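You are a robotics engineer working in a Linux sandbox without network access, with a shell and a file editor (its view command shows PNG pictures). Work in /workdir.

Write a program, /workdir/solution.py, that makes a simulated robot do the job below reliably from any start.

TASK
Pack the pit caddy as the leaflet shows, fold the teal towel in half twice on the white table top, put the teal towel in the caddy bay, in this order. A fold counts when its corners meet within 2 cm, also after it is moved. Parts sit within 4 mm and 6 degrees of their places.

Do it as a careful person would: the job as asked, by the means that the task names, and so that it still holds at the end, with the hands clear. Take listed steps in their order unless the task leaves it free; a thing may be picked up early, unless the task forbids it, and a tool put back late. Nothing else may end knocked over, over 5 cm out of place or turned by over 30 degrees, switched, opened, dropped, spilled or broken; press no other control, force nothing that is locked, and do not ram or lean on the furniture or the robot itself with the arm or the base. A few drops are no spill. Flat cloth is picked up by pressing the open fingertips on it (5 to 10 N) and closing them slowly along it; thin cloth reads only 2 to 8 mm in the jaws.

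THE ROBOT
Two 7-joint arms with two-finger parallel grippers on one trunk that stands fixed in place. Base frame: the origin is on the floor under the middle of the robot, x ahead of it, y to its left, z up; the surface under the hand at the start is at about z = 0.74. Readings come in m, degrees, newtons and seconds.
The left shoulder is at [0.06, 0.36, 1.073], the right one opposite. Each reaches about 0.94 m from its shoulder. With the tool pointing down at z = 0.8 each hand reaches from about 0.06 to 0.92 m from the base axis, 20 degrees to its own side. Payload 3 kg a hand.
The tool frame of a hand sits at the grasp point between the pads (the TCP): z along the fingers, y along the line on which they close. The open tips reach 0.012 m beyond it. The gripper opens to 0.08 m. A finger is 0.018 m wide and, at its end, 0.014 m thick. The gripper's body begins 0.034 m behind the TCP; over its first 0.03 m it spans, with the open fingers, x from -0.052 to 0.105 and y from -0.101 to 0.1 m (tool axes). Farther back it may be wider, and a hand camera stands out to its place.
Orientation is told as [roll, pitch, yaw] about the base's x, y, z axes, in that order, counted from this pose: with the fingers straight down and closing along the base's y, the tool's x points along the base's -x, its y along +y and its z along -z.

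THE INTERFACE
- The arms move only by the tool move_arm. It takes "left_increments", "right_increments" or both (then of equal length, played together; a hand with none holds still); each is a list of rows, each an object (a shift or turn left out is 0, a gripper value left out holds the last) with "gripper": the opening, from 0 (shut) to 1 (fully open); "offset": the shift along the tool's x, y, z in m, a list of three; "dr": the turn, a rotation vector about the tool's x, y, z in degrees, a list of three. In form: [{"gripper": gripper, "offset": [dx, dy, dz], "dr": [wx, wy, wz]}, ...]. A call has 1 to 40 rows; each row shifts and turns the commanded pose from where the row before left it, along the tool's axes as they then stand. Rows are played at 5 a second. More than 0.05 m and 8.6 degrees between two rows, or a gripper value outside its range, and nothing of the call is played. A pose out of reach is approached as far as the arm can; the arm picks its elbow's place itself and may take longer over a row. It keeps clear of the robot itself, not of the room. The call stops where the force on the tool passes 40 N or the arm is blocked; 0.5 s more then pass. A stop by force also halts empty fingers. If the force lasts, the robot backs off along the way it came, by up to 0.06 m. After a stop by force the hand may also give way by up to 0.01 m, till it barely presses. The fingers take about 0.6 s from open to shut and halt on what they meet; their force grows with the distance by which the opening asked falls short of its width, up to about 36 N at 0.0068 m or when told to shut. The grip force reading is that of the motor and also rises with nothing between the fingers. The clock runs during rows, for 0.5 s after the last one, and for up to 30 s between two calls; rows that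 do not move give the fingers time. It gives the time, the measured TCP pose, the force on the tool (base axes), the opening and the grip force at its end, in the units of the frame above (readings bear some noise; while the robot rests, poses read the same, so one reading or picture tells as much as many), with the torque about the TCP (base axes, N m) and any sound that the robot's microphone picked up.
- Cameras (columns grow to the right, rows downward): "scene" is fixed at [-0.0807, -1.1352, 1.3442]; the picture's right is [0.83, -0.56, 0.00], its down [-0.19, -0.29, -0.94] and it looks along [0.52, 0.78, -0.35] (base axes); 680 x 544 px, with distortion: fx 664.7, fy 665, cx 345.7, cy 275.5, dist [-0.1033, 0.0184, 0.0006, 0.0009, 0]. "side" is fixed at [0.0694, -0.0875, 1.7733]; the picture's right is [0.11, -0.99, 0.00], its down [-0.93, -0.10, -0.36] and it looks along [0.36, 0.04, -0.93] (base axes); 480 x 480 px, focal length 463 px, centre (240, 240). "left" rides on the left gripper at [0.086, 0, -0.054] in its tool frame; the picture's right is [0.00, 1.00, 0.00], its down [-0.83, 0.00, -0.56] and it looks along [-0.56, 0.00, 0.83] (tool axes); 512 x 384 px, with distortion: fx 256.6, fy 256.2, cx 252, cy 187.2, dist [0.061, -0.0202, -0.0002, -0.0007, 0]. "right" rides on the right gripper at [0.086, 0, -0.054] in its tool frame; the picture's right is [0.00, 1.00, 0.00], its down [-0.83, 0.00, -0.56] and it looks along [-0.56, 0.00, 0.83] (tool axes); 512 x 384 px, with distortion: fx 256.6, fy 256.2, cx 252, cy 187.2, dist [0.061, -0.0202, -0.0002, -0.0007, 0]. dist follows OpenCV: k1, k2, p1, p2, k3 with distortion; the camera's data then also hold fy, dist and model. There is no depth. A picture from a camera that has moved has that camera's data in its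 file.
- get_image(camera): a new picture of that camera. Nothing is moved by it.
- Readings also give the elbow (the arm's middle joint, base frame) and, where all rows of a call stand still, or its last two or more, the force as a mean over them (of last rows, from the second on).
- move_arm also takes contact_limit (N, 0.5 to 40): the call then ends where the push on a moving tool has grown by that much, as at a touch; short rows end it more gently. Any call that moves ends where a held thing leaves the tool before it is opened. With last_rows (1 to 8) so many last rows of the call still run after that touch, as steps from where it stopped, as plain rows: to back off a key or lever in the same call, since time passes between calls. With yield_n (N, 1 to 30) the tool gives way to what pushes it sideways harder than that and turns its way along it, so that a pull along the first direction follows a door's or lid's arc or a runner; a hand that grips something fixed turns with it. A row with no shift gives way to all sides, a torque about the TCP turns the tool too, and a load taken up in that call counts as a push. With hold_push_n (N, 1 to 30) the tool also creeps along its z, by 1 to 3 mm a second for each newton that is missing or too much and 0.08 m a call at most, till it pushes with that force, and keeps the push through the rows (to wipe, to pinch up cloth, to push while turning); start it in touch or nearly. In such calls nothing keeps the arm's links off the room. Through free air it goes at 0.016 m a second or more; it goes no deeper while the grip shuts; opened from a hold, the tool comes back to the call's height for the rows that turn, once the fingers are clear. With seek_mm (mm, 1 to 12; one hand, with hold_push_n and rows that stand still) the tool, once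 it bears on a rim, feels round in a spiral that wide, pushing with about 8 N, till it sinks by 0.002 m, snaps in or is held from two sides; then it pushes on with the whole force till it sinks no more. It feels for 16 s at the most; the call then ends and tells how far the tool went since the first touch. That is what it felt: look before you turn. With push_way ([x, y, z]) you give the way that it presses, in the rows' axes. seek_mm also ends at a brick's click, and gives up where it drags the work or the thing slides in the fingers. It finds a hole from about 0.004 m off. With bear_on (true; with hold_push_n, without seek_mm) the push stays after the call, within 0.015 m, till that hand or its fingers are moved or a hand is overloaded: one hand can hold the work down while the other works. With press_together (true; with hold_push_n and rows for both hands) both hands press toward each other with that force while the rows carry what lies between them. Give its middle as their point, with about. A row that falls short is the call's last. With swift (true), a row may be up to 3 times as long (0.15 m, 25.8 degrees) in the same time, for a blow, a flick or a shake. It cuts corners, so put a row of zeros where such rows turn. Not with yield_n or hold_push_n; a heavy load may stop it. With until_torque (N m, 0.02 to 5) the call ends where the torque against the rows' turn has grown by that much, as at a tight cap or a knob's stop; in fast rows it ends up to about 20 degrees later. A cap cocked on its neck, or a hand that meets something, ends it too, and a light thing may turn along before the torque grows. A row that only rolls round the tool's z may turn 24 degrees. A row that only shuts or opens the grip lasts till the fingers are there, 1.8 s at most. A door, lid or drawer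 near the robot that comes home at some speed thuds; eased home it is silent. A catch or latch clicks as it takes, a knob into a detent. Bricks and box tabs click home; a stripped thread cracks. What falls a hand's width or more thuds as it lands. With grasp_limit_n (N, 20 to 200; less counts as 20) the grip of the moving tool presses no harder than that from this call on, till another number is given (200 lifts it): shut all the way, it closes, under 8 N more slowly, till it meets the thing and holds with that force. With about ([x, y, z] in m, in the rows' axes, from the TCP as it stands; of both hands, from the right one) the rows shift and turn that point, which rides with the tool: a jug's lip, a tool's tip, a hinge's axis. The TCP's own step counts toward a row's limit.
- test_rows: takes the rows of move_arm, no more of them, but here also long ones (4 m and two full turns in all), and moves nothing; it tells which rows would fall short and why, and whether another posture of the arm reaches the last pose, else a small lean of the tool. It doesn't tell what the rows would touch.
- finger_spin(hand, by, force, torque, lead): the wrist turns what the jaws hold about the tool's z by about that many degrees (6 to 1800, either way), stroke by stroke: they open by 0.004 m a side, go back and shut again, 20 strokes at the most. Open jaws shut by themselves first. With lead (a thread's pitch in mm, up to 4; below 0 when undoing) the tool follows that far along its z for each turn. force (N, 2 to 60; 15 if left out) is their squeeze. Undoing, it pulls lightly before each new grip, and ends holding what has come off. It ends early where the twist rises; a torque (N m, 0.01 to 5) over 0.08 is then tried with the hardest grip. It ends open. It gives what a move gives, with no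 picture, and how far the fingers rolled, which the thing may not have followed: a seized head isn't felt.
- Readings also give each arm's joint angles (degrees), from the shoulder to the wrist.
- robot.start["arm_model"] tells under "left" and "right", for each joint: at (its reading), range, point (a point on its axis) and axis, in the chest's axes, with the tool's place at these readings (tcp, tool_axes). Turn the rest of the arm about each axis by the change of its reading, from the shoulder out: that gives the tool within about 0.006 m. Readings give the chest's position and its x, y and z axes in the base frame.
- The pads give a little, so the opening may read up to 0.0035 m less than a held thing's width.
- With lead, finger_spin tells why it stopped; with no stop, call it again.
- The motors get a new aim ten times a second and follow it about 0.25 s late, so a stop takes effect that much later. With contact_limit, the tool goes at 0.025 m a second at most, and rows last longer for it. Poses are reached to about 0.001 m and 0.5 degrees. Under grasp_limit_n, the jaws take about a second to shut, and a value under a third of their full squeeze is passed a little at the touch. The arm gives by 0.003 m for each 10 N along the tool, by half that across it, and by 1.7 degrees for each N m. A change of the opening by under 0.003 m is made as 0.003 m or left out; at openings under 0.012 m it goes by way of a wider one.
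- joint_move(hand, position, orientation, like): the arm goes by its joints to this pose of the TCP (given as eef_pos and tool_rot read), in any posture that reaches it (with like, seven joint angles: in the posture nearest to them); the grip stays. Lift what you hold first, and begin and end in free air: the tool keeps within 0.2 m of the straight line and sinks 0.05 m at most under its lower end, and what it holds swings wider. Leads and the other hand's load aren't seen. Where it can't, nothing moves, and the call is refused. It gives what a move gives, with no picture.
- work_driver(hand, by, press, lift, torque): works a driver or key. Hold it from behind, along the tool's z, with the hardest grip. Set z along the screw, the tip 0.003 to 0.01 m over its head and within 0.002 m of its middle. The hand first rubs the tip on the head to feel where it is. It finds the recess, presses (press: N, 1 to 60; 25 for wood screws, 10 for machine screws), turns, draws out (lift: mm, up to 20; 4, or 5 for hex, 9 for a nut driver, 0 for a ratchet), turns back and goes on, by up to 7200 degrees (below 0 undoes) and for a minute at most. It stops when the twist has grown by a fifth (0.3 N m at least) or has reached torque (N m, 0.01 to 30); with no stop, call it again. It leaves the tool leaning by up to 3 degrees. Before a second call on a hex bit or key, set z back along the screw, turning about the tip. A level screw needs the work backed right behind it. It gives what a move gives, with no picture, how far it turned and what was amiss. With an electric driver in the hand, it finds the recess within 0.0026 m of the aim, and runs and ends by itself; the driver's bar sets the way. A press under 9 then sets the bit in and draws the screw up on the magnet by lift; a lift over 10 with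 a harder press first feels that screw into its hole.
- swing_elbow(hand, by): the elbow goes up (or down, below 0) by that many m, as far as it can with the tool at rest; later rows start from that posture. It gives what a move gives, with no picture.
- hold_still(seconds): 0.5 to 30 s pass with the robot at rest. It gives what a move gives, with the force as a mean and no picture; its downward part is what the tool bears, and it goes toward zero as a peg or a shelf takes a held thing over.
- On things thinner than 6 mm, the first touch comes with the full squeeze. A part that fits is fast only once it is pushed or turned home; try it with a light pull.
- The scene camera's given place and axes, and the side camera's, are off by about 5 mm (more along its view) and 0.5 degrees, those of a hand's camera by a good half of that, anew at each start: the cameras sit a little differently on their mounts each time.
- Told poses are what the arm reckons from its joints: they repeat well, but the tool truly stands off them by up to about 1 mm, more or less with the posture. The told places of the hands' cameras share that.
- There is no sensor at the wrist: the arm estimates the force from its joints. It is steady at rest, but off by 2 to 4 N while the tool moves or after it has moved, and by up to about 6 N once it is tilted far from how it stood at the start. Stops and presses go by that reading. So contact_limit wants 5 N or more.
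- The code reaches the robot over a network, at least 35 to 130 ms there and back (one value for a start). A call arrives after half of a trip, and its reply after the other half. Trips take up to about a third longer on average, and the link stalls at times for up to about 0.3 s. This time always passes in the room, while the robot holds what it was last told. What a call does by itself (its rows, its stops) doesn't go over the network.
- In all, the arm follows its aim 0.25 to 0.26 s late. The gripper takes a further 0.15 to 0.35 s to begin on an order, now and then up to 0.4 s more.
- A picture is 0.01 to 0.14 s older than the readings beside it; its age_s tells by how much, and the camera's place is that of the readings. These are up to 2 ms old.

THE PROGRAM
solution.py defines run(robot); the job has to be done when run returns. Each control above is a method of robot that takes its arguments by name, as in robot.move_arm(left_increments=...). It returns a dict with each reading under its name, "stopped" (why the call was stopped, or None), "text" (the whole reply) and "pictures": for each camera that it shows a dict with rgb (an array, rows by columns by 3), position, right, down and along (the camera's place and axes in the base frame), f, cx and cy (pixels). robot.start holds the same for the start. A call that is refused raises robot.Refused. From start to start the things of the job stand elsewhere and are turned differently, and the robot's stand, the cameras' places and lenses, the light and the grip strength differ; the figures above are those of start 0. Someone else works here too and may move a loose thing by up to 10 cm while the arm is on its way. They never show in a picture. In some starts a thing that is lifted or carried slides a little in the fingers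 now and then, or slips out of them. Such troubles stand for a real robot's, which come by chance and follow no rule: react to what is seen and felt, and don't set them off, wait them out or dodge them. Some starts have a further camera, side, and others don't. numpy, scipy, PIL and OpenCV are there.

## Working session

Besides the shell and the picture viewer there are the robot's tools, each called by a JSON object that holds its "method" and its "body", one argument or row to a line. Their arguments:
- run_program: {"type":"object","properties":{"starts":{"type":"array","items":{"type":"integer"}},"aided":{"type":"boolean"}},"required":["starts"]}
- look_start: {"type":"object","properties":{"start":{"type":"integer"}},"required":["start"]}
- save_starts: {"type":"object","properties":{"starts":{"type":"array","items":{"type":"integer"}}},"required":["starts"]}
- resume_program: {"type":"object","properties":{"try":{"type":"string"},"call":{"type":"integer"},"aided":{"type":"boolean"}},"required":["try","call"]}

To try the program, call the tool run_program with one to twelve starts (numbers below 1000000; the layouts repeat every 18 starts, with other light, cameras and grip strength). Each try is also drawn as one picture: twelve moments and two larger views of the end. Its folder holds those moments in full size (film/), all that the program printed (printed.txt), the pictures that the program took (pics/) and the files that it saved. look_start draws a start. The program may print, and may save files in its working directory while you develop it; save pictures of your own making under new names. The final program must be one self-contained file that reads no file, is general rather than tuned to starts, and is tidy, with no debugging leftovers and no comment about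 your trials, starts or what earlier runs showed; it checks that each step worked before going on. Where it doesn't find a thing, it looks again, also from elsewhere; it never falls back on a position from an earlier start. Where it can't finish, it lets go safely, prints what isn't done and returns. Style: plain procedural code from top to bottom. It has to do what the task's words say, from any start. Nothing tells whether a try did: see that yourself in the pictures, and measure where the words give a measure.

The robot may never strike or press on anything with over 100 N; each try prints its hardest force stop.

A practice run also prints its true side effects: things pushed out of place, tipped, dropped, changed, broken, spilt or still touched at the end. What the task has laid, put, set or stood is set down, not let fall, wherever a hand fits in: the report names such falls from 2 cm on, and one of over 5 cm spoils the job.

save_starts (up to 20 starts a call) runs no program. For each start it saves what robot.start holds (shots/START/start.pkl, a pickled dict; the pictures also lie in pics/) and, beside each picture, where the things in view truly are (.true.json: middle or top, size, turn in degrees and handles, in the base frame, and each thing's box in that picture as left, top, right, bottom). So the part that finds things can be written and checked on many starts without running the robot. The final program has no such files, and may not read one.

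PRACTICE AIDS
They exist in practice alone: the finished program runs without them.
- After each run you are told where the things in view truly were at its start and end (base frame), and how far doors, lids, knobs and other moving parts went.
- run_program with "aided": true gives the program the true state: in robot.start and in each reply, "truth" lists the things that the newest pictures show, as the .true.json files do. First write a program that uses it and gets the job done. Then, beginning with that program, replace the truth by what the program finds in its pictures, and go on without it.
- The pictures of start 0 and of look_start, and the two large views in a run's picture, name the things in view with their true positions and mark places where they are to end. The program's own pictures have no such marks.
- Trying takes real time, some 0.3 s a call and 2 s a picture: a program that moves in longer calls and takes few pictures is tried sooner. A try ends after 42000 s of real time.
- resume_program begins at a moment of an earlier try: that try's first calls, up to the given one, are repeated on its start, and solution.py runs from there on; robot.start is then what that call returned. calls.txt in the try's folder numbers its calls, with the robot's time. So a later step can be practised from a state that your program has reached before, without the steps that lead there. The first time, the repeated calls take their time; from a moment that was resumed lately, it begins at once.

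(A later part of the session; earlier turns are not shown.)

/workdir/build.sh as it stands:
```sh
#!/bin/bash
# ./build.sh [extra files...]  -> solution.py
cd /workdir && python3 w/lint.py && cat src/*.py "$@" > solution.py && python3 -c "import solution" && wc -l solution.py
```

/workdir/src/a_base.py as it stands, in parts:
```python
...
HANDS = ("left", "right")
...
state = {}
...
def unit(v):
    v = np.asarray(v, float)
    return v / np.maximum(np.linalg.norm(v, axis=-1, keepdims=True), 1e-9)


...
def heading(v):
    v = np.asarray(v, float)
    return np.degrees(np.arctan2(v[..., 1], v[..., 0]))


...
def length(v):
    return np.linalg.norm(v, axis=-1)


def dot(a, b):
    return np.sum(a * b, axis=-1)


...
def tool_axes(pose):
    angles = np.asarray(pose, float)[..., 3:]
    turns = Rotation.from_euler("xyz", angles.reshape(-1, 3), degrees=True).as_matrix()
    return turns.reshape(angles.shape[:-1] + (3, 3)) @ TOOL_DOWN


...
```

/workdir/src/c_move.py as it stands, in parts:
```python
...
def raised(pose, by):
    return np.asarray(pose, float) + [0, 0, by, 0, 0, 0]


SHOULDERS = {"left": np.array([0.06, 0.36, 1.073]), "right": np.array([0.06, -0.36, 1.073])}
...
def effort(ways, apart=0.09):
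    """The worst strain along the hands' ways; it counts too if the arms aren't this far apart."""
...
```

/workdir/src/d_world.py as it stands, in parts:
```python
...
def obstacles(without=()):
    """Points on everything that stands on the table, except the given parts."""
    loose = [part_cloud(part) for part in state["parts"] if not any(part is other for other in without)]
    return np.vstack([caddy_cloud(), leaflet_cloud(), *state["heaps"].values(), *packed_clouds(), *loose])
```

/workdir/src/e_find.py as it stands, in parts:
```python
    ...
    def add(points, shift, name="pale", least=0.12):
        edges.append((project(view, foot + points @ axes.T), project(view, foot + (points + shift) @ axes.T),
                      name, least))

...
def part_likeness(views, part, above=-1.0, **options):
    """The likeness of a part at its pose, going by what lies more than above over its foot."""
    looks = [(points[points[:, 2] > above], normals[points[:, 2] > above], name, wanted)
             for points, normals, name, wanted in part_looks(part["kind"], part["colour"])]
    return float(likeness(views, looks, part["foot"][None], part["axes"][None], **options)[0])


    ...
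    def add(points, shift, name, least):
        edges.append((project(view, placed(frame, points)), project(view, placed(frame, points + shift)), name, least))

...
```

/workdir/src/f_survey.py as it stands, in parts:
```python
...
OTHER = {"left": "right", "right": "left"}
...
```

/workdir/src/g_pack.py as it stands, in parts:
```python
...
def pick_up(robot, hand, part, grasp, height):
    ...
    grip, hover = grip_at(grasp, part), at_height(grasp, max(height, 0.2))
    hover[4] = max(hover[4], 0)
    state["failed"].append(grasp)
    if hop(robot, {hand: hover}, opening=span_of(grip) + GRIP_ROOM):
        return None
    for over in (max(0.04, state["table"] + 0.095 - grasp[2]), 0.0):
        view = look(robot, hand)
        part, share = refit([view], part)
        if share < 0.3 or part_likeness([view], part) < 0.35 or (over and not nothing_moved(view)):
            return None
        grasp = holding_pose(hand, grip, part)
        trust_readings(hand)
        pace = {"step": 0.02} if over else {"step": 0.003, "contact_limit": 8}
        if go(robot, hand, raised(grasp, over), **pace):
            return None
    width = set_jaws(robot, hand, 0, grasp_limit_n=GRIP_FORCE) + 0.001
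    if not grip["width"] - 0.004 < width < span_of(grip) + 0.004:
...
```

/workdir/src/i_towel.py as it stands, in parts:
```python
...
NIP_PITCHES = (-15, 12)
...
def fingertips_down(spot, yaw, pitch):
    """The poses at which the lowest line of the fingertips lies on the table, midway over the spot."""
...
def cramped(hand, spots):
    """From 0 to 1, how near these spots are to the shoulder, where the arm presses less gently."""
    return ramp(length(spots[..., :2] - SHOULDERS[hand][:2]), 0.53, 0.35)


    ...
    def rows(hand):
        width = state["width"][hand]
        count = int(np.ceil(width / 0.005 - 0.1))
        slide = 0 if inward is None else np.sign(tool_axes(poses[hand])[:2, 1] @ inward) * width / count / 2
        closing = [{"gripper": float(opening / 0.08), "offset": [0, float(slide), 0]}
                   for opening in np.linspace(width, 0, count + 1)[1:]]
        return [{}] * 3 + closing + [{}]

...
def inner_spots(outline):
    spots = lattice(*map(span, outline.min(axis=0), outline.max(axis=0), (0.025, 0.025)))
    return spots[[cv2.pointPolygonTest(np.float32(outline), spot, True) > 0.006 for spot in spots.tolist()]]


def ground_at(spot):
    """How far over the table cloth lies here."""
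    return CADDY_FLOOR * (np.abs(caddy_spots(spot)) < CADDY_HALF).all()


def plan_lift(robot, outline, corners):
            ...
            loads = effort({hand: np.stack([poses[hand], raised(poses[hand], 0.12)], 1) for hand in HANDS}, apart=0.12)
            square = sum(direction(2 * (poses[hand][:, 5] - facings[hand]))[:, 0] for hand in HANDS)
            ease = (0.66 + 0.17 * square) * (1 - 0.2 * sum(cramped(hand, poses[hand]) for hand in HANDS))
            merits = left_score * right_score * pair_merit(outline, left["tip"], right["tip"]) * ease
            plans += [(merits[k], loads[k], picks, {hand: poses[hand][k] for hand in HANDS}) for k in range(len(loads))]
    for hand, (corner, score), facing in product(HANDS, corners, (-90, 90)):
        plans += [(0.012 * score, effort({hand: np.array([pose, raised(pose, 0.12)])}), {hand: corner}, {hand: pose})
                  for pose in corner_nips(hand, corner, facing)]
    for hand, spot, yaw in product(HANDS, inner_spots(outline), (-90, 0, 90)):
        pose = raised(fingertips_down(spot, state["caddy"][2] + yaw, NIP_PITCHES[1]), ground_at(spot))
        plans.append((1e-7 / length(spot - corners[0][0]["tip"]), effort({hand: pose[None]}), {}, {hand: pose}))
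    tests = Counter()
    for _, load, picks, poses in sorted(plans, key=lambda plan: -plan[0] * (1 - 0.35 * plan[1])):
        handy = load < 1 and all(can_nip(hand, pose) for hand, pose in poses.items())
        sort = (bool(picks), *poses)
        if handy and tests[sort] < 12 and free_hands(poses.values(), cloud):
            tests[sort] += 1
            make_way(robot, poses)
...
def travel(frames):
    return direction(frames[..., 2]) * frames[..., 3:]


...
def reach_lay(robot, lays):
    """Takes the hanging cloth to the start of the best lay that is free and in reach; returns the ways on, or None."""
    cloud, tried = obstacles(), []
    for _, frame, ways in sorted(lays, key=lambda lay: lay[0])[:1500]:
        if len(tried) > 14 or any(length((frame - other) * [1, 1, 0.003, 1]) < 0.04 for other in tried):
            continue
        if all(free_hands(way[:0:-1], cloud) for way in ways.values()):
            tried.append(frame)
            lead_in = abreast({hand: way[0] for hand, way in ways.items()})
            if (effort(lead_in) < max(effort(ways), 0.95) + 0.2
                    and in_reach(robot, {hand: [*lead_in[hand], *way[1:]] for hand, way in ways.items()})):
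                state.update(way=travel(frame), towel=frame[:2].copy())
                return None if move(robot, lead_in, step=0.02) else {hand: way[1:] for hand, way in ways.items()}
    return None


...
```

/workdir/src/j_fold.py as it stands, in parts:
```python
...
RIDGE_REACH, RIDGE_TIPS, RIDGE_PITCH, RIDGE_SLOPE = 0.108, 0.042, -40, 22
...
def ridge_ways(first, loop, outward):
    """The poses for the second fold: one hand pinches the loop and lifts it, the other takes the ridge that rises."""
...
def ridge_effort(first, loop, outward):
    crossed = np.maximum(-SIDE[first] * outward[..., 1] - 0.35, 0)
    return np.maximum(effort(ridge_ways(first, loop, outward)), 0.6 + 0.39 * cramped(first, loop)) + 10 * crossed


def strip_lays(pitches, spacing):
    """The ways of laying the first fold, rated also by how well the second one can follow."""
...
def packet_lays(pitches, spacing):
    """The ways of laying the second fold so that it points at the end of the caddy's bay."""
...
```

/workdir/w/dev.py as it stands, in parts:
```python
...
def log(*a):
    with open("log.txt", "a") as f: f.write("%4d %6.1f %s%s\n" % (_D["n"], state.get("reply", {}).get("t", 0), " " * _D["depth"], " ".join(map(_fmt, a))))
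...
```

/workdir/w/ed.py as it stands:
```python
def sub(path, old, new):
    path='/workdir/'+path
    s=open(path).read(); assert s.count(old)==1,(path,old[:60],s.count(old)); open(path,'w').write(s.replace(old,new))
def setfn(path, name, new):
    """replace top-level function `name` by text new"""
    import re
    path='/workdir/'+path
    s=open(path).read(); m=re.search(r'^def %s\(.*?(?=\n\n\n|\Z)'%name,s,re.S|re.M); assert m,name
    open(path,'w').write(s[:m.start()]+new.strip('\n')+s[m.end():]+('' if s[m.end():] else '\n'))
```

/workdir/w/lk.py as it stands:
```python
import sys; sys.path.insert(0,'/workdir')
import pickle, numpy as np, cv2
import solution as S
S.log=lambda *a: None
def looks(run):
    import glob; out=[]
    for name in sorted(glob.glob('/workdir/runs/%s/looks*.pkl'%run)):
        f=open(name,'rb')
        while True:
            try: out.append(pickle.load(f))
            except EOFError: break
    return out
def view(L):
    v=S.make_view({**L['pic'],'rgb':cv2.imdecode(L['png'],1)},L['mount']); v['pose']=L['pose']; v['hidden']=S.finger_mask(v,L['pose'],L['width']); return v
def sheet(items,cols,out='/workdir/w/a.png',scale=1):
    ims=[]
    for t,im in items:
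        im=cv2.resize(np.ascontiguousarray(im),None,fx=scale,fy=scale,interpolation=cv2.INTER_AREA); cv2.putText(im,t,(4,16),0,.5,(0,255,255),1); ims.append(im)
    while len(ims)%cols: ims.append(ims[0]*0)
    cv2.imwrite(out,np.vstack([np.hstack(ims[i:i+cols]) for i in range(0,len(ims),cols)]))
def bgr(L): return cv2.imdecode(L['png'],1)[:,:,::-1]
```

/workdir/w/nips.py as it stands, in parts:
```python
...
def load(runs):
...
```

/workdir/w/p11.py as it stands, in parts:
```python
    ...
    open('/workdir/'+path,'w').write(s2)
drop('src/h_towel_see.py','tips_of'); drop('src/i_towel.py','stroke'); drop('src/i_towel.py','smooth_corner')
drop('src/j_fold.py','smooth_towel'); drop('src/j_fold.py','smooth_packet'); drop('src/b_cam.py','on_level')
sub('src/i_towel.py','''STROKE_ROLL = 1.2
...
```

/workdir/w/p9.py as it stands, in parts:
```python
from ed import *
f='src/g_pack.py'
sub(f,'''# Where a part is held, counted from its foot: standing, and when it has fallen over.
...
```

View /workdir/w/a.png

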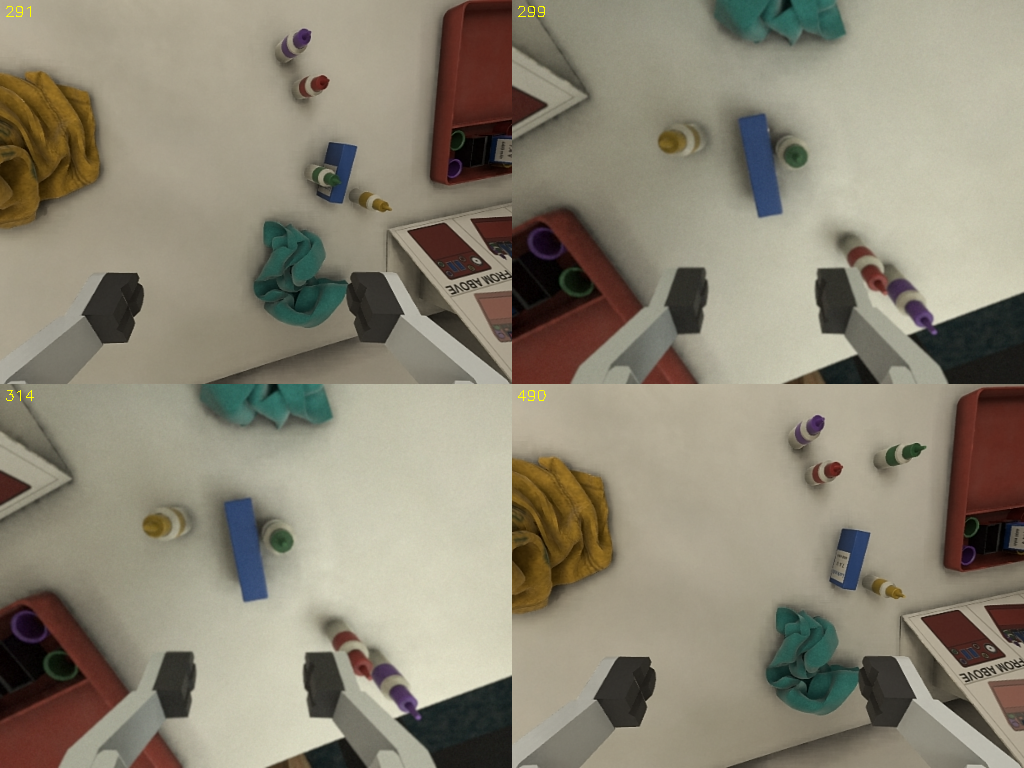

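```bash
cd /workdir/w; python3 - <<'E'
from ed import *
sub('src/g_pack.py','if share < 0.3 or part_likeness([view], part) < 0.35 or','if share < 0.3 or part_likeness([view], part, unseen=0.8) < 0.35 or')
E
grep -n "^def part_likeness" -A8 ../src/e_find.py; cd ..; ./build.sh >/dev/null; cd w; cat > t52.py <<'E'
from lk import *
for s in (71,74,75,78,79,70):
    st=pickle.load(open('/workdir/runs/102_start%d/state.pkl'%s,'rb'))
    if 'room' not in st: continue
    S.state.update(st); print(s,st['caddy'].round(2))
    lays=S.packet_lays([[-20,-25],[-16,-25]],.118); cloud=S.obstacles()
    for lead in(1,-1):
        ls=sorted([l for l in lays if l[1][3]==lead],key=lambda l:l[0])
        print('  lead',lead,len(ls),[(round(l[0],2),l[1].round(2).tolist(),round(float(S.effort(l[2],.04)),2)) for l in ls[:1]], min([S.effort(l[2],.04) for l in ls] or [9]))
E
python3 t52.py; cd ../runs; for d in 096_* 097_* 101_* 102_*; do python3 - $d <<'E'
import sys,re
L=open(sys.argv[1]+'/log.txt').read().splitlines()
for i,l in enumerate(L):
    if ' RIDGE ' in l and 'True' in l:
        P=[[float(x) for x in m.split()] for m in re.findall(r'(?:left|right):\[([^\]]*)\]',l)]
        r=[(k,m) for k,m in enumerate(L[i+1:i+60]) if 'reach_lay' in m][:1]
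        if not r or len(P)<2: continue
        import math
        n=sum('short:' in m for m in L[i+1:i+1+r[0][0]]); Q=[[float(x) for x in m.split()] for m in re.findall(r'\[([-\d. ]*)\]',r[0][1])]
        print(sys.argv[1][:3],sys.argv[1][-2:],int(sys.argv[1][-2:])%18,l.split()[3][0],'L-R %4.0f'%math.degrees(math.atan2(P[0][1]-P[1][1],P[0][0]-P[1][0])),'at %.2f %.2f'%tuple(P[0][:2]),'shorts',n,'FAIL' if '-> None' in r[0][1] else 'to L %.2f %.2f R %.2f %.2f'%(*Q[-2][:2],*Q[-1][:2]))
E
done
```

```text
127:def part_likeness(views, part, above=-1.0, **options):
128-    """The likeness of a part at its pose, going by what lies more than above over its foot."""
129-    looks = [(points[points[:, 2] > above], normals[points[:, 2] > above], name, wanted)
130-             for points, normals, name, wanted in part_looks(part["kind"], part["colour"])]
131-    return float(likeness(views, looks, part["foot"][None], part["axes"][None], **options)[0])
132-
133-
134-def middle_of(part):
135-    return part["foot"] + part["axes"] @ UP * HEIGHTS[part["kind"]] / 2
71 [0.46 0.18 0.07]
  lead 1 142 [(np.float64(0.99), [0.42, -0.12, 80.07, 1.0], 0.6)] 0.4649456318472832
  lead -1 0 [] 9
74 [0.41 0.23 0.11]
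  lead 1 418 [(np.float64(0.82), [0.37, -0.07, 80.11, 1.0], 0.43)] 0.274944671986115
  lead -1 5 [(np.float64(1.58), [0.39, -0.02, -59.89, -1.0], 1.09)] 1.0061200008985856
75 [0.46 0.48 0.19]
  lead 1 513 [(np.float64(0.81), [0.44, 0.1, 90.19, 1.0], 0.34)] 0.3401097067654832
  lead -1 762 [(np.float64(0.56), [0.43, 0.16, -79.81, -1.0], 0.27)] 0.026063048187509708
78 [0.41 0.43 0.19]
  lead 1 610 [(np.float64(0.78), [0.39, 0.05, 90.19, 1.0], 0.31)] 0.2721174656302209
  lead -1 596 [(np.float64(0.65), [0.41, 0.14, -69.81, -1.0], 0.3)] 0.06734565302382135
096 38 2 l L-R   60 at 0.57 -0.17 shorts 0 to L 0.30 -0.34 R 0.42 -0.34
096 39 3 r L-R   20 at 0.54 0.08 shorts 0 to L 0.39 0.29 R 0.32 0.20
096 40 4 l L-R   61 at 0.57 -0.17 shorts 0 FAIL
096 40 4 l L-R   62 at 0.58 -0.17 shorts 0 to L 0.34 -0.39 R 0.46 -0.39
096 41 5 l L-R   59 at 0.58 -0.17 shorts 0 FAIL
096 42 6 l L-R   -0 at 0.58 -0.01 shorts 0 to L 0.60 -0.06 R 0.50 -0.12
096 43 7 l L-R   60 at 0.60 -0.02 shorts 0 to L 0.54 -0.18 R 0.42 -0.21
096 43 7 l L-R   60 at 0.57 -0.10 shorts 0 to L 0.54 -0.18 R 0.43 -0.20
096 43 7 l L-R   61 at 0.57 -0.10 shorts 0 to L 0.54 -0.18 R 0.43 -0.20
096 44 8 l L-R   -0 at 0.59 -0.03 shorts 0 to L 0.59 -0.07 R 0.50 -0.12
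096 45 9 l L-R   61 at 0.54 -0.10 shorts 0 to L 0.57 -0.13 R 0.48 -0.19
096 45 9 r L-R   10 at 0.55 -0.04 shorts 0 to L 0.53 -0.16 R 0.41 -0.20
096 46 10 r L-R   31 at 0.58 -0.07 shorts 0 to L 0.52 -0.19 R 0.40 -0.21
096 48 12 l L-R   60 at 0.55 -0.20 shorts 0 to L 0.52 -0.26 R 0.42 -0.30
096 49 13 l L-R   59 at 0.58 -0.14 shorts 0 to L 0.52 -0.24 R 0.41 -0.26
097 50 14 l L-R   -0 at 0.63 0.01 shorts 0 to L 0.53 -0.10 R 0.41 -0.10
097 51 15 l L-R   61 at 0.58 -0.12 shorts 0 to L 0.31 -0.28 R 0.43 -0.30
097 51 15 l L-R   60 at 0.57 -0.13 shorts 0 to L 0.31 -0.28 R 0.43 -0.30
097 52 16 r L-R  180 at 0.53 -0.06 shorts 0 to L 0.36 -0.23 R 0.48 -0.23
097 53 17 l L-R   60 at 0.57 -0.17 shorts 7 FAIL
097 53 17 l L-R   60 at 0.58 -0.17 shorts 1 to L 0.34 -0.35 R 0.46 -0.35
097 54 0 l L-R   60 at 0.57 -0.18 shorts 0 to L 0.31 -0.38 R 0.43 -0.40
097 54 0 l L-R   60 at 0.57 -0.18 shorts 7 FAIL
097 55 1 l L-R   60 at 0.58 -0.17 shorts 4 to L 0.40 -0.39 R 0.52 -0.38
097 56 2 l L-R   60 at 0.55 -0.18 shorts 1 to L 0.30 -0.30 R 0.42 -0.30
097 56 2 l L-R   59 at 0.55 -0.17 shorts 1 to L 0.30 -0.30 R 0.42 -0.30
097 56 2 l L-R   60 at 0.55 -0.18 shorts 1 to L 0.30 -0.30 R 0.42 -0.30
097 57 3 l L-R   -0 at 0.62 0.04 shorts 0 to L 0.59 -0.05 R 0.48 -0.09
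097 58 4 l L-R   61 at 0.57 -0.17 shorts 0 to L 0.34 -0.35 R 0.46 -0.35
097 58 4 l L-R   60 at 0.57 -0.17 shorts 0 to L 0.31 -0.38 R 0.43 -0.40
097 58 4 l L-R   60 at 0.57 -0.18 shorts 1 to L 0.34 -0.35 R 0.46 -0.35
097 59 5 l L-R   61 at 0.57 -0.17 shorts 0 to L 0.34 -0.35 R 0.46 -0.35
097 60 6 l L-R   -0 at 0.57 -0.01 shorts 0 to L 0.60 -0.06 R 0.49 -0.12
101 62 8 l L-R   -0 at 0.60 -0.03 shorts 0 to L 0.60 -0.06 R 0.49 -0.12
101 63 9 l L-R   60 at 0.55 -0.07 shorts 15 FAIL
101 63 9 r L-R   29 at 0.57 -0.10 shorts 0 to L 0.29 -0.24 R 0.41 -0.24
101 65 11 l L-R   59 at 0.57 -0.13 shorts 0 to L 0.31 -0.28 R 0.43 -0.30
101 65 11 r L-R   29 at 0.56 -0.10 shorts 0 to L 0.31 -0.28 R 0.43 -0.30
101 65 11 r L-R -171 at 0.48 -0.16 shorts 0 to L 0.41 -0.34 R 0.53 -0.34
101 66 12 l L-R   61 at 0.55 -0.18 shorts 1 to L 0.29 -0.30 R 0.41 -0.30
101 67 13 l L-R   60 at 0.57 -0.13 shorts 0 to L 0.32 -0.28 R 0.43 -0.30
101 68 14 l L-R    1 at 0.63 -0.01 shorts 0 to L 0.53 -0.10 R 0.41 -0.10
101 69 15 l L-R   60 at 0.57 -0.12 shorts 0 to L 0.31 -0.28 R 0.43 -0.30
102 71 17 r L-R -160 at 0.49 -0.25 shorts 0 FAIL
102 71 17 l L-R   61 at 0.60 -0.12 shorts 1 to L 0.35 -0.35 R 0.46 -0.35
102 72 0 l L-R   60 at 0.59 -0.15 shorts 5 to L 0.44 -0.35 R 0.56 -0.33
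102 74 2 l L-R   60 at 0.55 -0.12 shorts 15 FAIL
102 75 3 l L-R   10 at 0.67 0.07 shorts 0 to L 0.59 -0.05 R 0.48 -0.09
102 76 4 r L-R -160 at 0.49 -0.25 shorts 0 FAIL
102 78 6 r L-R   19 at 0.55 0.01 shorts 0 to L 0.56 -0.09 R 0.44 -0.13
```

```bash
cd /workdir/runs; for d in 102_start74 101_start63 097_start53 102_start72; do echo $d; grep -m1 -B12 -A34 " RIDGE " $d/log.txt | grep "short:\|SWING\|RIDGE\|JOINTS" | sed 's/hand would fall short//; s/another posture.*//; s/  */ /g' | cut -c1-210 | cut -d' ' -f2- | head -12; done
```

```text
102_start74
947 1405.8 SWING fold_across right [0.132, -0.3469, 1.391] [0.132, -0.3469, 1.391] [ -6. -2. 14. 157. 94. 31. -139.] [ -6. -2. 14. 157. 94. 31. -139.]
957 1428.7 SWING mind_elbow right [0.221, -0.4471, 1.343] [0.2211, -0.446, 1.344] [ -54. 28. 75. 124. 159. -33. -208.] [ -54. 28. 75. 124. 159. -33. -208.]
957 1429.6 RIDGE left True {left:0.0042,right:0.0044} {left:[ 0.5461 -0.121 0.973 0.1 -14.4 -120. ],right:[ 0.487 -0.223 0.9524 -0.4 -23. 59.6 ]}
958 1429.6 short: left : row 4, 5 (row 4: the arm would meet the other arm; short by 0.044 m and 13.0 degrees; 
959 1429.6 short: left : row 4, 5 (row 4: the arm would meet the other arm; short by 0.021 m and 8.0 degrees; 
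960 1429.6 short: left : row 4, 5 (row 4: the arm would meet the other arm; short by 0.049 m and 16.0 degrees; 
961 1429.6 short: right : row 1, 2, 3, 4, 5, 6, 7, 8 (row 1: joint 6, 7 at its end (1 is at the shoulder); short by 0.044 m and
962 1429.6 short: left : row 4, 5 (row 4: the arm would meet the other arm; short by 0.034 m and 10.0 degrees; 
963 1429.6 short: left : row 4, 5 (row 4: the arm would meet the other arm; short by 0.034 m and 11.0 degrees; 
964 1429.6 short: right : row 1, 2, 3, 4, 5, 6, 7, 8 (row 1: joint 6, 7 at its end (1 is at the shoulder); short by 0.049 m and
965 1429.6 short: left : row 4, 5 (row 4: the arm would meet the other arm; short by 0.021 m and 8.0 degrees; 
966 1429.6 short: left : row 4, 5, 6, 7 (row 4: the arm would meet the other arm; short by 0.068 m and 19.0 degrees; another po
101_start63
756 1227.4 SWING fold_across right [0.1401, -0.3359, 1.389] [0.1401, -0.3359, 1.389] [ 4. 0. 12. 154. 102. 26. -139.] [ 4. 0. 12. 154. 102. 26. -139.]
757 1228.3 JOINTS [ 26. 32. 14. 106. 11. 41. -91.] [ 4. 0. 12. 154. 102. 26. -139.]
765 1251.4 RIDGE left True {left:0.0049,right:0.0138} {left:[ 0.5529 -0.0679 0.9717 0.3 -14.5 -120.3 ],right:[ 0.4943 -0.1694 0.9535 0.1 -22.7 59.6 ]} [ 28. 23. 11. 104. 12. 52. -90.] [ -38. 25. 65. 118. 164. 
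766 1251.4 short: right : row 1, 2, 3, 4, 5, 6, 7 (row 1: joint 5, 6, 7 at its end (1 is at the shoulder); short by 0.039 m and
767 1251.4 short: right : row 1, 2, 3, 4, 5, 6, 7 (row 1: joint 5, 6, 7 at its end (1 is at the shoulder); short by 0.042 m and
768 1251.4 short: left : row 4, 5 (row 4: the arm would meet the other arm; short by 0.019 m and 7.0 degrees; 
769 1251.4 short: left : row 4, 5 (row 4: the arm would meet the other arm; short by 0.033 m and 10.0 degrees; 
770 1251.4 short: right : row 1, 2, 3, 4, 5, 6, 7 (row 1: joint 5, 6, 7 at its end (1 is at the shoulder); short by 0.032 m and
771 1251.4 short: right : row 1, 2, 3, 4, 5, 6, 7 (row 1: joint 5, 6, 7 at its end (1 is at the shoulder); short by 0.026 m and
772 1251.4 short: right : row 1, 2, 3, 4, 5, 6, 7 (row 1: joint 5, 6, 7 at its end (1 is at the shoulder); short by 0.049 m and
773 1251.4 short: left : row 4, 5 (row 4: the arm would meet the other arm; short by 0.049 m and 16.0 degrees; 
774 1251.4 short: right : row 1, 2, 3, 4, 5, 6, 7 (row 1: joint 5, 6, 7 at its end (1 is at the shoulder); short by 0.047 m and
097_start53
761 1125.6 SWING mind_elbow right [0.238, -0.504, 1.306] [0.238, -0.504, 1.306] [ -59. 39. 75. 122. 148. -32. -209.] [ -59. 39. 75. 122. 148. -32. -209.]
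762 1126.4 RIDGE left True {left:0.0032,right:0.0043} [ 0.524 -0.245 0.741 0.516 -0.254 0.746 0.541 -0.266 0.745 0.552 -0.258 0.741] {left:[ 0.5746 -0.1744 0.9502 -0.3 -11.3 -119.3 ],right:[ 0.5164 -0.2742 0.9
763 1126.4 short: left : row 4, 5 (row 4: the arm would meet the other arm; short by 0.032 m and 10.0 degrees; 
764 1126.4 short: left : row 4 (row 4: the arm would meet the other arm; short by 0.009 m and 4.0 degrees; 
765 1126.4 short: left : row 4, 5, 6, 7 (row 4: the arm would meet the other arm; short by 0.043 m and 16.0 degrees; another po
766 1126.4 short: left : row 4 (row 4: the arm would meet the other arm; short by 0.009 m and 4.0 degrees; 
767 1126.4 short: left : row 4, 5 (row 4: the arm would meet the other arm; short by 0.033 m and 10.0 degrees; 
768 1126.4 short: left : row 4, 5 (row 4: the arm would meet the other arm; short by 0.063 m and 32.0 degrees; 
769 1126.4 short: left : row 3, 4, 5 (row 3: the arm would meet the other arm; short by 0.034 m and 14.0 degrees; another postu
771 1129.5 SWING mind_elbow right [0.2988, -0.4881, 1.255] [0.2988, -0.4881, 1.255] [ -43. 47. 55. 126. 122. -16. -188.] [ -43. 47. 55. 126. 122. -16. -187.]
774 1133.3 SWING mind_elbow right [0.2731, -0.5142, 1.266] [0.2739, -0.5049, 1.273] [ -53. 47. 68. 127. 124. -25. -190.] [ -51. 45. 65. 126. 131. -23. -196.]
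776 1135.6 SWING mind_elbow right [0.2339, -0.5491, 1.275] [0.234, -0.5491, 1.274] [ -65. 46. 74. 123. 138. -33. -209.] [ -66. 46. 74. 123. 138. -33. -209.]
102_start72
512 737.0 SWING fold_across right [0.1671, -0.3642, 1.381] [0.1671, -0.3642, 1.381] [ -16. 5. 19. 149. 84. 32. -135.] [ -16. 5. 19. 149. 84. 32. -135.]
521 763.2 RIDGE left True {left:0.0051,right:0.0051} {left:[ 0.5945 -0.1537 0.9841 -0.2 -15.8 -120.3 ],right:[ 0.5356 -0.2569 0.9768 -0.1 -20.1 59.9 ]}
522 763.2 short: left : row 4 (row 4: the arm would meet the other arm; short by 0.01 m and 4.0 degrees; 
523 763.2 short: left : row 4, 5 (row 4: the arm would meet the other arm; short by 0.035 m and 10.0 degrees; 
524 763.2 short: left : row 4, 5 (row 4: the arm would meet the other arm; short by 0.047 m and 16.0 degrees; 
525 763.2 short: left : row 4 (row 4: the arm would meet the other arm; short by 0.01 m and 4.0 degrees; 
526 763.2 short: left : row 4, 5 (row 4: the arm would meet the other arm; short by 0.036 m and 10.0 degrees; 
531 775.3 SWING mind_elbow right [0.3348, -0.3421, 1.249] [0.3071, -0.2849, 1.273] [ -7. 46. 40. 112. -27. 54. -142.] [ 10. 38. 22. 113. -9. 50. -154.]
536 784.9 SWING stand_back left [0.1029, 0.289, 1.389] [0.1029, 0.289, 1.389] [ 88. 0. -29. 126. -31. 49. 89.] [ 88. 0. -29. 126. -31. 49. 89.]
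537 785.9 SWING stand_back right [0.127, -0.3641, 1.393] [0.127, -0.3641, 1.393] [ -18. -3. 11. 124. -5. 78. -195.] [ -18. -3. 11. 124. -5. 78. -195.]
555 819.8 SWING mind_elbow left [0.131, 0.357, 1.392] [0.131, 0.357, 1.392] [107. -12. -56. 133. -29. 48. 70.] [107. -12. -56. 133. -29. 48. 70.]
556 820.7 SWING stand_back left [0.131, 0.357, 1.392] [0.131, 0.357, 1.392] [107. -12. -56. 133. -29. 48. 70.] [107. -12. -56. 133. -29. 48. 70.]
```

```bash
cd /workdir/w; cat > t53.py <<'E'
from lk import *
import glob,re
S.state['table']=.74; rows=[]
for d in sorted(glob.glob('../runs/097_*')+glob.glob('../runs/101_*')+glob.glob('../runs/102_*')):
    L=open(d+'/log.txt').read().splitlines()
    for i,l in enumerate(L):
        if '> take_ridge' in l:
            first=l.split()[4]; loop,out=[np.array([float(x) for x in m.split()]) for m in re.findall(r'\[([^\]]*)\]',l)]
            sw=[m for m in L[i-6:i] if 'SWING fold_across' in m][-1]; j=[float(x) for x in re.findall(r'\[([^\]]*)\]',sw)[-1].split()]
            r=[(k,m) for k,m in enumerate(L[i+1:i+70]) if 'reach_lay' in m or 'give_up' in m][0]
            if 'give_up' in r[1]: continue
            n=sum('short:' in m for m in L[i+1:i+1+r[0]]); w=S.ridge_ways(first,loop,out); h=S.OTHER[first]; P=w[h]
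            f=S.tool_axes(P)[...,2]; wr=P[:,:3]-.207*f-S.SHOULDERS[h]; st=S.length(wr); bend=10+100*st-np.degrees(np.arcsin(S.dot(f[:,:2],S.unit(wr[:,:2]))))
            rows.append((bend.min(),d[-10:],first[0],loop.round(2),round(float(S.heading(out))),'eff %.2f'%S.ridge_effort(first,loop,out),'st %.2f'%st.min(),j[3:6],n,'FAIL'*('-> None' in r[1])))
for r in sorted(rows,key=lambda r:r[0]): print('%.0f'%r[0],*r[1:])
for s in (71,74,75,78):
    S.state.update(pickle.load(open('/workdir/runs/102_start%d/state.pkl'%s,'rb')))
    lays=sorted(S.strip_lays({'left':-15,'right':-15},.365),key=lambda l:l[0]); seen=set(); print(s)
    for c,f,w in lays:
        loop=f[:2]+.015*S.travel(f); e=[float(S.ridge_effort(h,loop,S.travel(f))) for h in S.HANDS]; k=(f[2]//30,f[3])
        if k not in seen and len(seen)<6: seen.add(k); print('  %.2f'%c,f.round(2),np.round(e,2),'len %.3f'%S.length(w['left'][-1,:2]-w['left'][0,:2]))
E
python3 t53.py
```

```text
Traceback (most recent call last):
  File "/workdir/w/t53.py", line 9, in <module>
    sw=[m for m in L[i-6:i] if 'SWING fold_across' in m][-1]; j=[float(x) for x in re.findall(r'\[([^\]]*)\]',sw)[-1].split()]
       ~~~~~~~~~~~~~~~~~~~~~~~~~~~~~~~~~~~~~~~~~~~~~~~~~^^^^
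IndexError: list index out of range
```

```bash
cd /workdir/w; sed -i "s/for m in L\[i-6:i\] if 'SWING fold_across' in m\]\[-1\]/for m in L[i-12:i] if 'SWING fold_across' in m]; sw=sw[-1] if sw else '[0 0 0 0 0 0]'/" t53.py; python3 t53.py
```

```text
23 01_start63 l [ 0.55 -0.07] 60 eff 0.85 st 0.34 [154.0, 102.0, 26.0] 15 FAIL
27 02_start74 l [ 0.55 -0.12] 60 eff 0.69 st 0.34 [157.0, 94.0, 31.0] 15 FAIL
29 01_start62 l [ 0.6  -0.03] 0 eff 0.60 st 0.40 [149.0, -52.0, -8.0] 0 
30 01_start69 l [ 0.57 -0.12] 60 eff 0.60 st 0.36 [152.0, 92.0, 30.0] 0 
30 01_start65 l [ 0.57 -0.13] 60 eff 0.60 st 0.36 [152.0, 92.0, 31.0] 0 
30 01_start67 l [ 0.58 -0.13] 60 eff 0.60 st 0.36 [152.0, 91.0, 30.0] 0 
30 02_start75 l [0.67 0.07] 10 eff 0.60 st 0.49 [124.0, -81.0, 1.0] 0 
30 97_start51 l [ 0.58 -0.12] 60 eff 0.60 st 0.37 [0.0, 0.0, 0.0] 0 
31 97_start51 l [ 0.57 -0.12] 61 eff 0.60 st 0.37 [0.0, 0.0, 0.0] 0 
32 97_start56 l [ 0.55 -0.17] 59 eff 0.61 st 0.35 [0.0, 0.0, 0.0] 1 
32 01_start68 l [ 0.63 -0.01] 0 eff 0.60 st 0.44 [139.0, -67.0, 0.0] 0 
32 01_start66 l [ 0.55 -0.18] 60 eff 0.61 st 0.35 [157.0, 86.0, 34.0] 1 
32 97_start56 l [ 0.55 -0.18] 60 eff 0.60 st 0.35 [0.0, 0.0, 0.0] 1 
33 97_start60 l [ 0.57 -0.01] 0 eff 0.60 st 0.41 [0.0, 0.0, 0.0] 0 
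33 97_start56 l [ 0.55 -0.17] 60 eff 0.60 st 0.35 [0.0, 0.0, 0.0] 1 
33 02_start71 l [ 0.6  -0.12] 61 eff 0.60 st 0.39 [147.0, 88.0, 30.0] 1 
34 97_start53 l [ 0.58 -0.16] 60 eff 0.60 st 0.37 [0.0, 0.0, 0.0] 1 
34 97_start58 l [ 0.57 -0.17] 60 eff 0.60 st 0.37 [0.0, 0.0, 0.0] 1 
34 97_start58 l [ 0.57 -0.17] 60 eff 0.60 st 0.37 [0.0, 0.0, 0.0] 0 
34 97_start54 l [ 0.57 -0.18] 60 eff 0.60 st 0.37 [0.0, 0.0, 0.0] 0 
34 97_start59 l [ 0.57 -0.17] 60 eff 0.60 st 0.37 [0.0, 0.0, 0.0] 0 
34 97_start50 l [0.63 0.01] 0 eff 0.60 st 0.46 [0.0, 0.0, 0.0] 0 
34 97_start55 l [ 0.58 -0.17] 60 eff 0.60 st 0.37 [0.0, 0.0, 0.0] 4 
34 97_start58 l [ 0.57 -0.17] 60 eff 0.60 st 0.37 [0.0, 0.0, 0.0] 0 
34 02_start72 l [ 0.6  -0.15] 60 eff 0.60 st 0.39 [149.0, 84.0, 32.0] 5 
35 97_start54 l [ 0.57 -0.17] 60 eff 0.60 st 0.37 [0.0, 0.0, 0.0] 7 FAIL
35 97_start53 l [ 0.57 -0.17] 60 eff 0.60 st 0.37 [0.0, 0.0, 0.0] 7 FAIL
39 97_start57 l [0.62 0.04] -1 eff 0.60 st 0.48 [0.0, 0.0, 0.0] 0 
39 97_start52 r [ 0.65 -0.06] 0 eff 0.60 st 0.50 [0.0, 0.0, 0.0] 0 
60 01_start65 r [ 0.6  -0.14] 10 eff 0.70 st 0.60 [111.0, -61.0, 42.0] 0 
79 02_start71 r [ 0.6  -0.21] 20 eff 0.78 st 0.72 [82.0, -48.0, 59.0] 0 FAIL
79 02_start76 r [ 0.61 -0.21] 20 eff 0.78 st 0.72 [81.0, -51.0, 61.0] 0 FAIL
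100 01_start65 r [ 0.46 -0.16] -150 eff 0.79 st 0.74 [64.0, 24.0, 83.0] 0 
102 01_start63 r [ 0.46 -0.16] -151 eff 0.85 st 0.75 [62.0, 20.0, 83.0] 0 
106 02_start78 r [ 0.44 -0.03] -162 eff 0.67 st 0.70 [75.0, 12.0, 86.0] 0 
71
  2.08 [ 0.6 -0.2 20.   1. ] [2.13 0.77] len 0.255
  2.09 [ 0.6  -0.13 60.    1.  ] [0.6  6.84] len 0.255
  2.24 [ 0.6  -0.18 50.    1.  ] [0.77 5.62] len 0.255
  2.40 [  0.65  -0.28 -10.     1.  ] [2.25 0.67] len 0.255
  2.62 [ 0.4  -0.23 20.   -1.  ] [1.67 0.99] len 0.255
  2.78 [ 0.47 -0.25 40.   -1.  ] [4.95 0.86] len 0.220
74
  1.65 [ 0.57 -0.18 60.    1.  ] [0.6  6.96] len 0.255
  1.98 [ 0.57 -0.21 50.    1.  ] [0.76 5.77] len 0.255
  2.06 [ 0.59 -0.16 20.    1.  ] [2.1  0.78] len 0.255
  2.36 [  0.67  -0.26 -10.     1.  ] [2.26 0.69] len 0.255
  2.40 [ 0.42 -0.23 30.   -1.  ] [3.17 0.96] len 0.255
  2.43 [ 0.42 -0.18 20.   -1.  ] [1.78 0.91] len 0.255
75
  2.03 [  0.42   0.07 -10.    -1.  ] [0.77 1.52] len 0.255
  2.08 [0.65 0.04 0.   1.  ] [0.6  0.88] len 0.255
  2.30 [  0.6    0.04 -10.     1.  ] [0.68 1.22] len 0.255
  2.38 [ 0.45  0.02 20.   -1.  ] [1.82 0.74] len 0.255
  2.38 [ 4.5e-01  2.0e-02  3.0e+01 -1.0e+00] [3.75 0.61] len 0.255
  2.77 [  0.47   0.09 -40.    -1.  ] [0.72 5.11] len 0.220
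78
  2.06 [ 0.44 -0.03 20.   -1.  ] [1.88 0.68] len 0.255
  2.18 [  0.44   0.02 -20.    -1.  ] [0.67 1.87] len 0.255
  2.28 [  0.67  -0.08 -10.     1.  ] [1.33 0.6 ] len 0.255
  2.30 [ 0.62 -0.    0.    1.  ] [0.6 0.6] len 0.255
  2.31 [ 0.44 -0.05 30.   -1.  ] [3.66 0.72] len 0.255
  2.43 [ 6.2e-01 -3.0e-02  6.0e+01  1.0e+00] [0.62 7.37] len 0.255
```

```bash
cd /workdir/w; python3 - <<'E'
from ed import *
sub('src/i_towel.py','''            if (effort(lead_in) < max(effort(ways), 0.95) + 0.2
''','''            here = {hand: state["aim"][hand][None] for hand in ways}
            if (effort(lead_in) < max(effort(here), effort(ways), 0.95) + 0.2
''')
sub('src/j_fold.py','''    return np.maximum(effort(ridge_ways(first, loop, outward)), 0.6 + 0.39 * cramped(first, loop)) + 10 * crossed''',
'''    tight = 0.39 * cramped(first, loop) + 0.8 * cramped(OTHER[first], loop - RIDGE_REACH * outward)
    return np.maximum(effort(ridge_ways(first, loop, outward)), 0.6 + tight) + 10 * crossed''')
sub('src/i_towel.py','''    for hand, spot, yaw in product(HANDS, inner_spots(outline), (-90, 0, 90)):
        pose = raised(fingertips_down(spot, state["caddy"][2] + yaw, NIP_PITCHES[1]), ground_at(spot))''',
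'''    for hand, spot, yaw, pitch in product(HANDS, inner_spots(outline), (-90, 0, 90), NIP_PITCHES):
        pose = raised(fingertips_down(spot, state["caddy"][2] + yaw, pitch), ground_at(spot))''')
E
cat see2.py; grep -n "lies_flat" ../runs/102_start76/log.txt | head -4 | cut -c1-60;  grep -n "lies_flat" ../runs/102_start77/log.txt | head -4 | cut -c1-60
```

```text
# montage of all see pictures: see2.py RUN_NN:firstcall:count
import sys,re,cv2,numpy as np
def entries(run):
    return re.split(r'\n(?= *\d+ +\d+\.\d )',open('/workdir/runs/%s/log.txt'%run).read())
def pics(run):
    k=0;out=[];tag=''
    for l in entries(run):
        w=l.split()
        if len(w)<3: continue
        if w[2]=='TRUE': k+=1; out.append([k,int(w[0]),tag]); tag=''
        if w[2]=='HANG': m=re.search(r'\], ([\d.]+)\] (.*)',l); tag='%d %s'%(100*float(m[1]),','.join('%.1f'%(1000*float(x)) for x in re.findall(r':([\d.e-]+)',m[2])))
        if w[2]=='>' and w[3]=='lay_flat': tag+=' f'; fl=float(w[-1])
        if w[2]=='reach_lay' and tag.endswith(' f') and 'None' not in l:
            m=[x for x in re.findall(r'\[([^\[\]]*)\]',l) if len(x.split())==2]; tag+='%+.1f'%(fl*np.sign(float(m[-1].split()[0])))
        if w[2]=='stroke': tag+='s'
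    return out
if __name__=='__main__':
    ims=[]
    for a in sys.argv[1:]:
        run,f,c=a.split(':'); run=run.replace('_','_start')
        for k,n,t in [p for p in pics(run) if p[1]>=int(f)][:int(c)]:
            im=cv2.imread('/workdir/runs/%s/s%02d_see.png'%(run,k)); im=cv2.resize(im,None,fx=.7,fy=.7,interpolation=cv2.INTER_AREA); cv2.putText(im,run[-2:]+' '+t,(4,14),0,.5,(0,100,255),2); ims.append(im)
    while len(ims)%6: ims.append(ims[0]*0)
    cv2.imwrite('a.png',np.vstack([np.hstack(ims[i:i+6]) for i in range(0,len(ims),6)]))
580: 847 1339.8 lies_flat -> True 
809:1149 1944.4 lies_flat -> False 
834:1181 2009.3 lies_flat -> False 
860:1210 2065.2 lies_flat -> False 
395: 503  682.8 lies_flat -> False 
862:1152 1932.1 lies_flat -> False 
968:1294 2195.4 lies_flat -> False 
996:1334 2270.2 lies_flat -> False 
```

```bash
cd /workdir/w; python3 see2.py 102_76:1110:10 102_77:440:20
```

```text
(no output)
```

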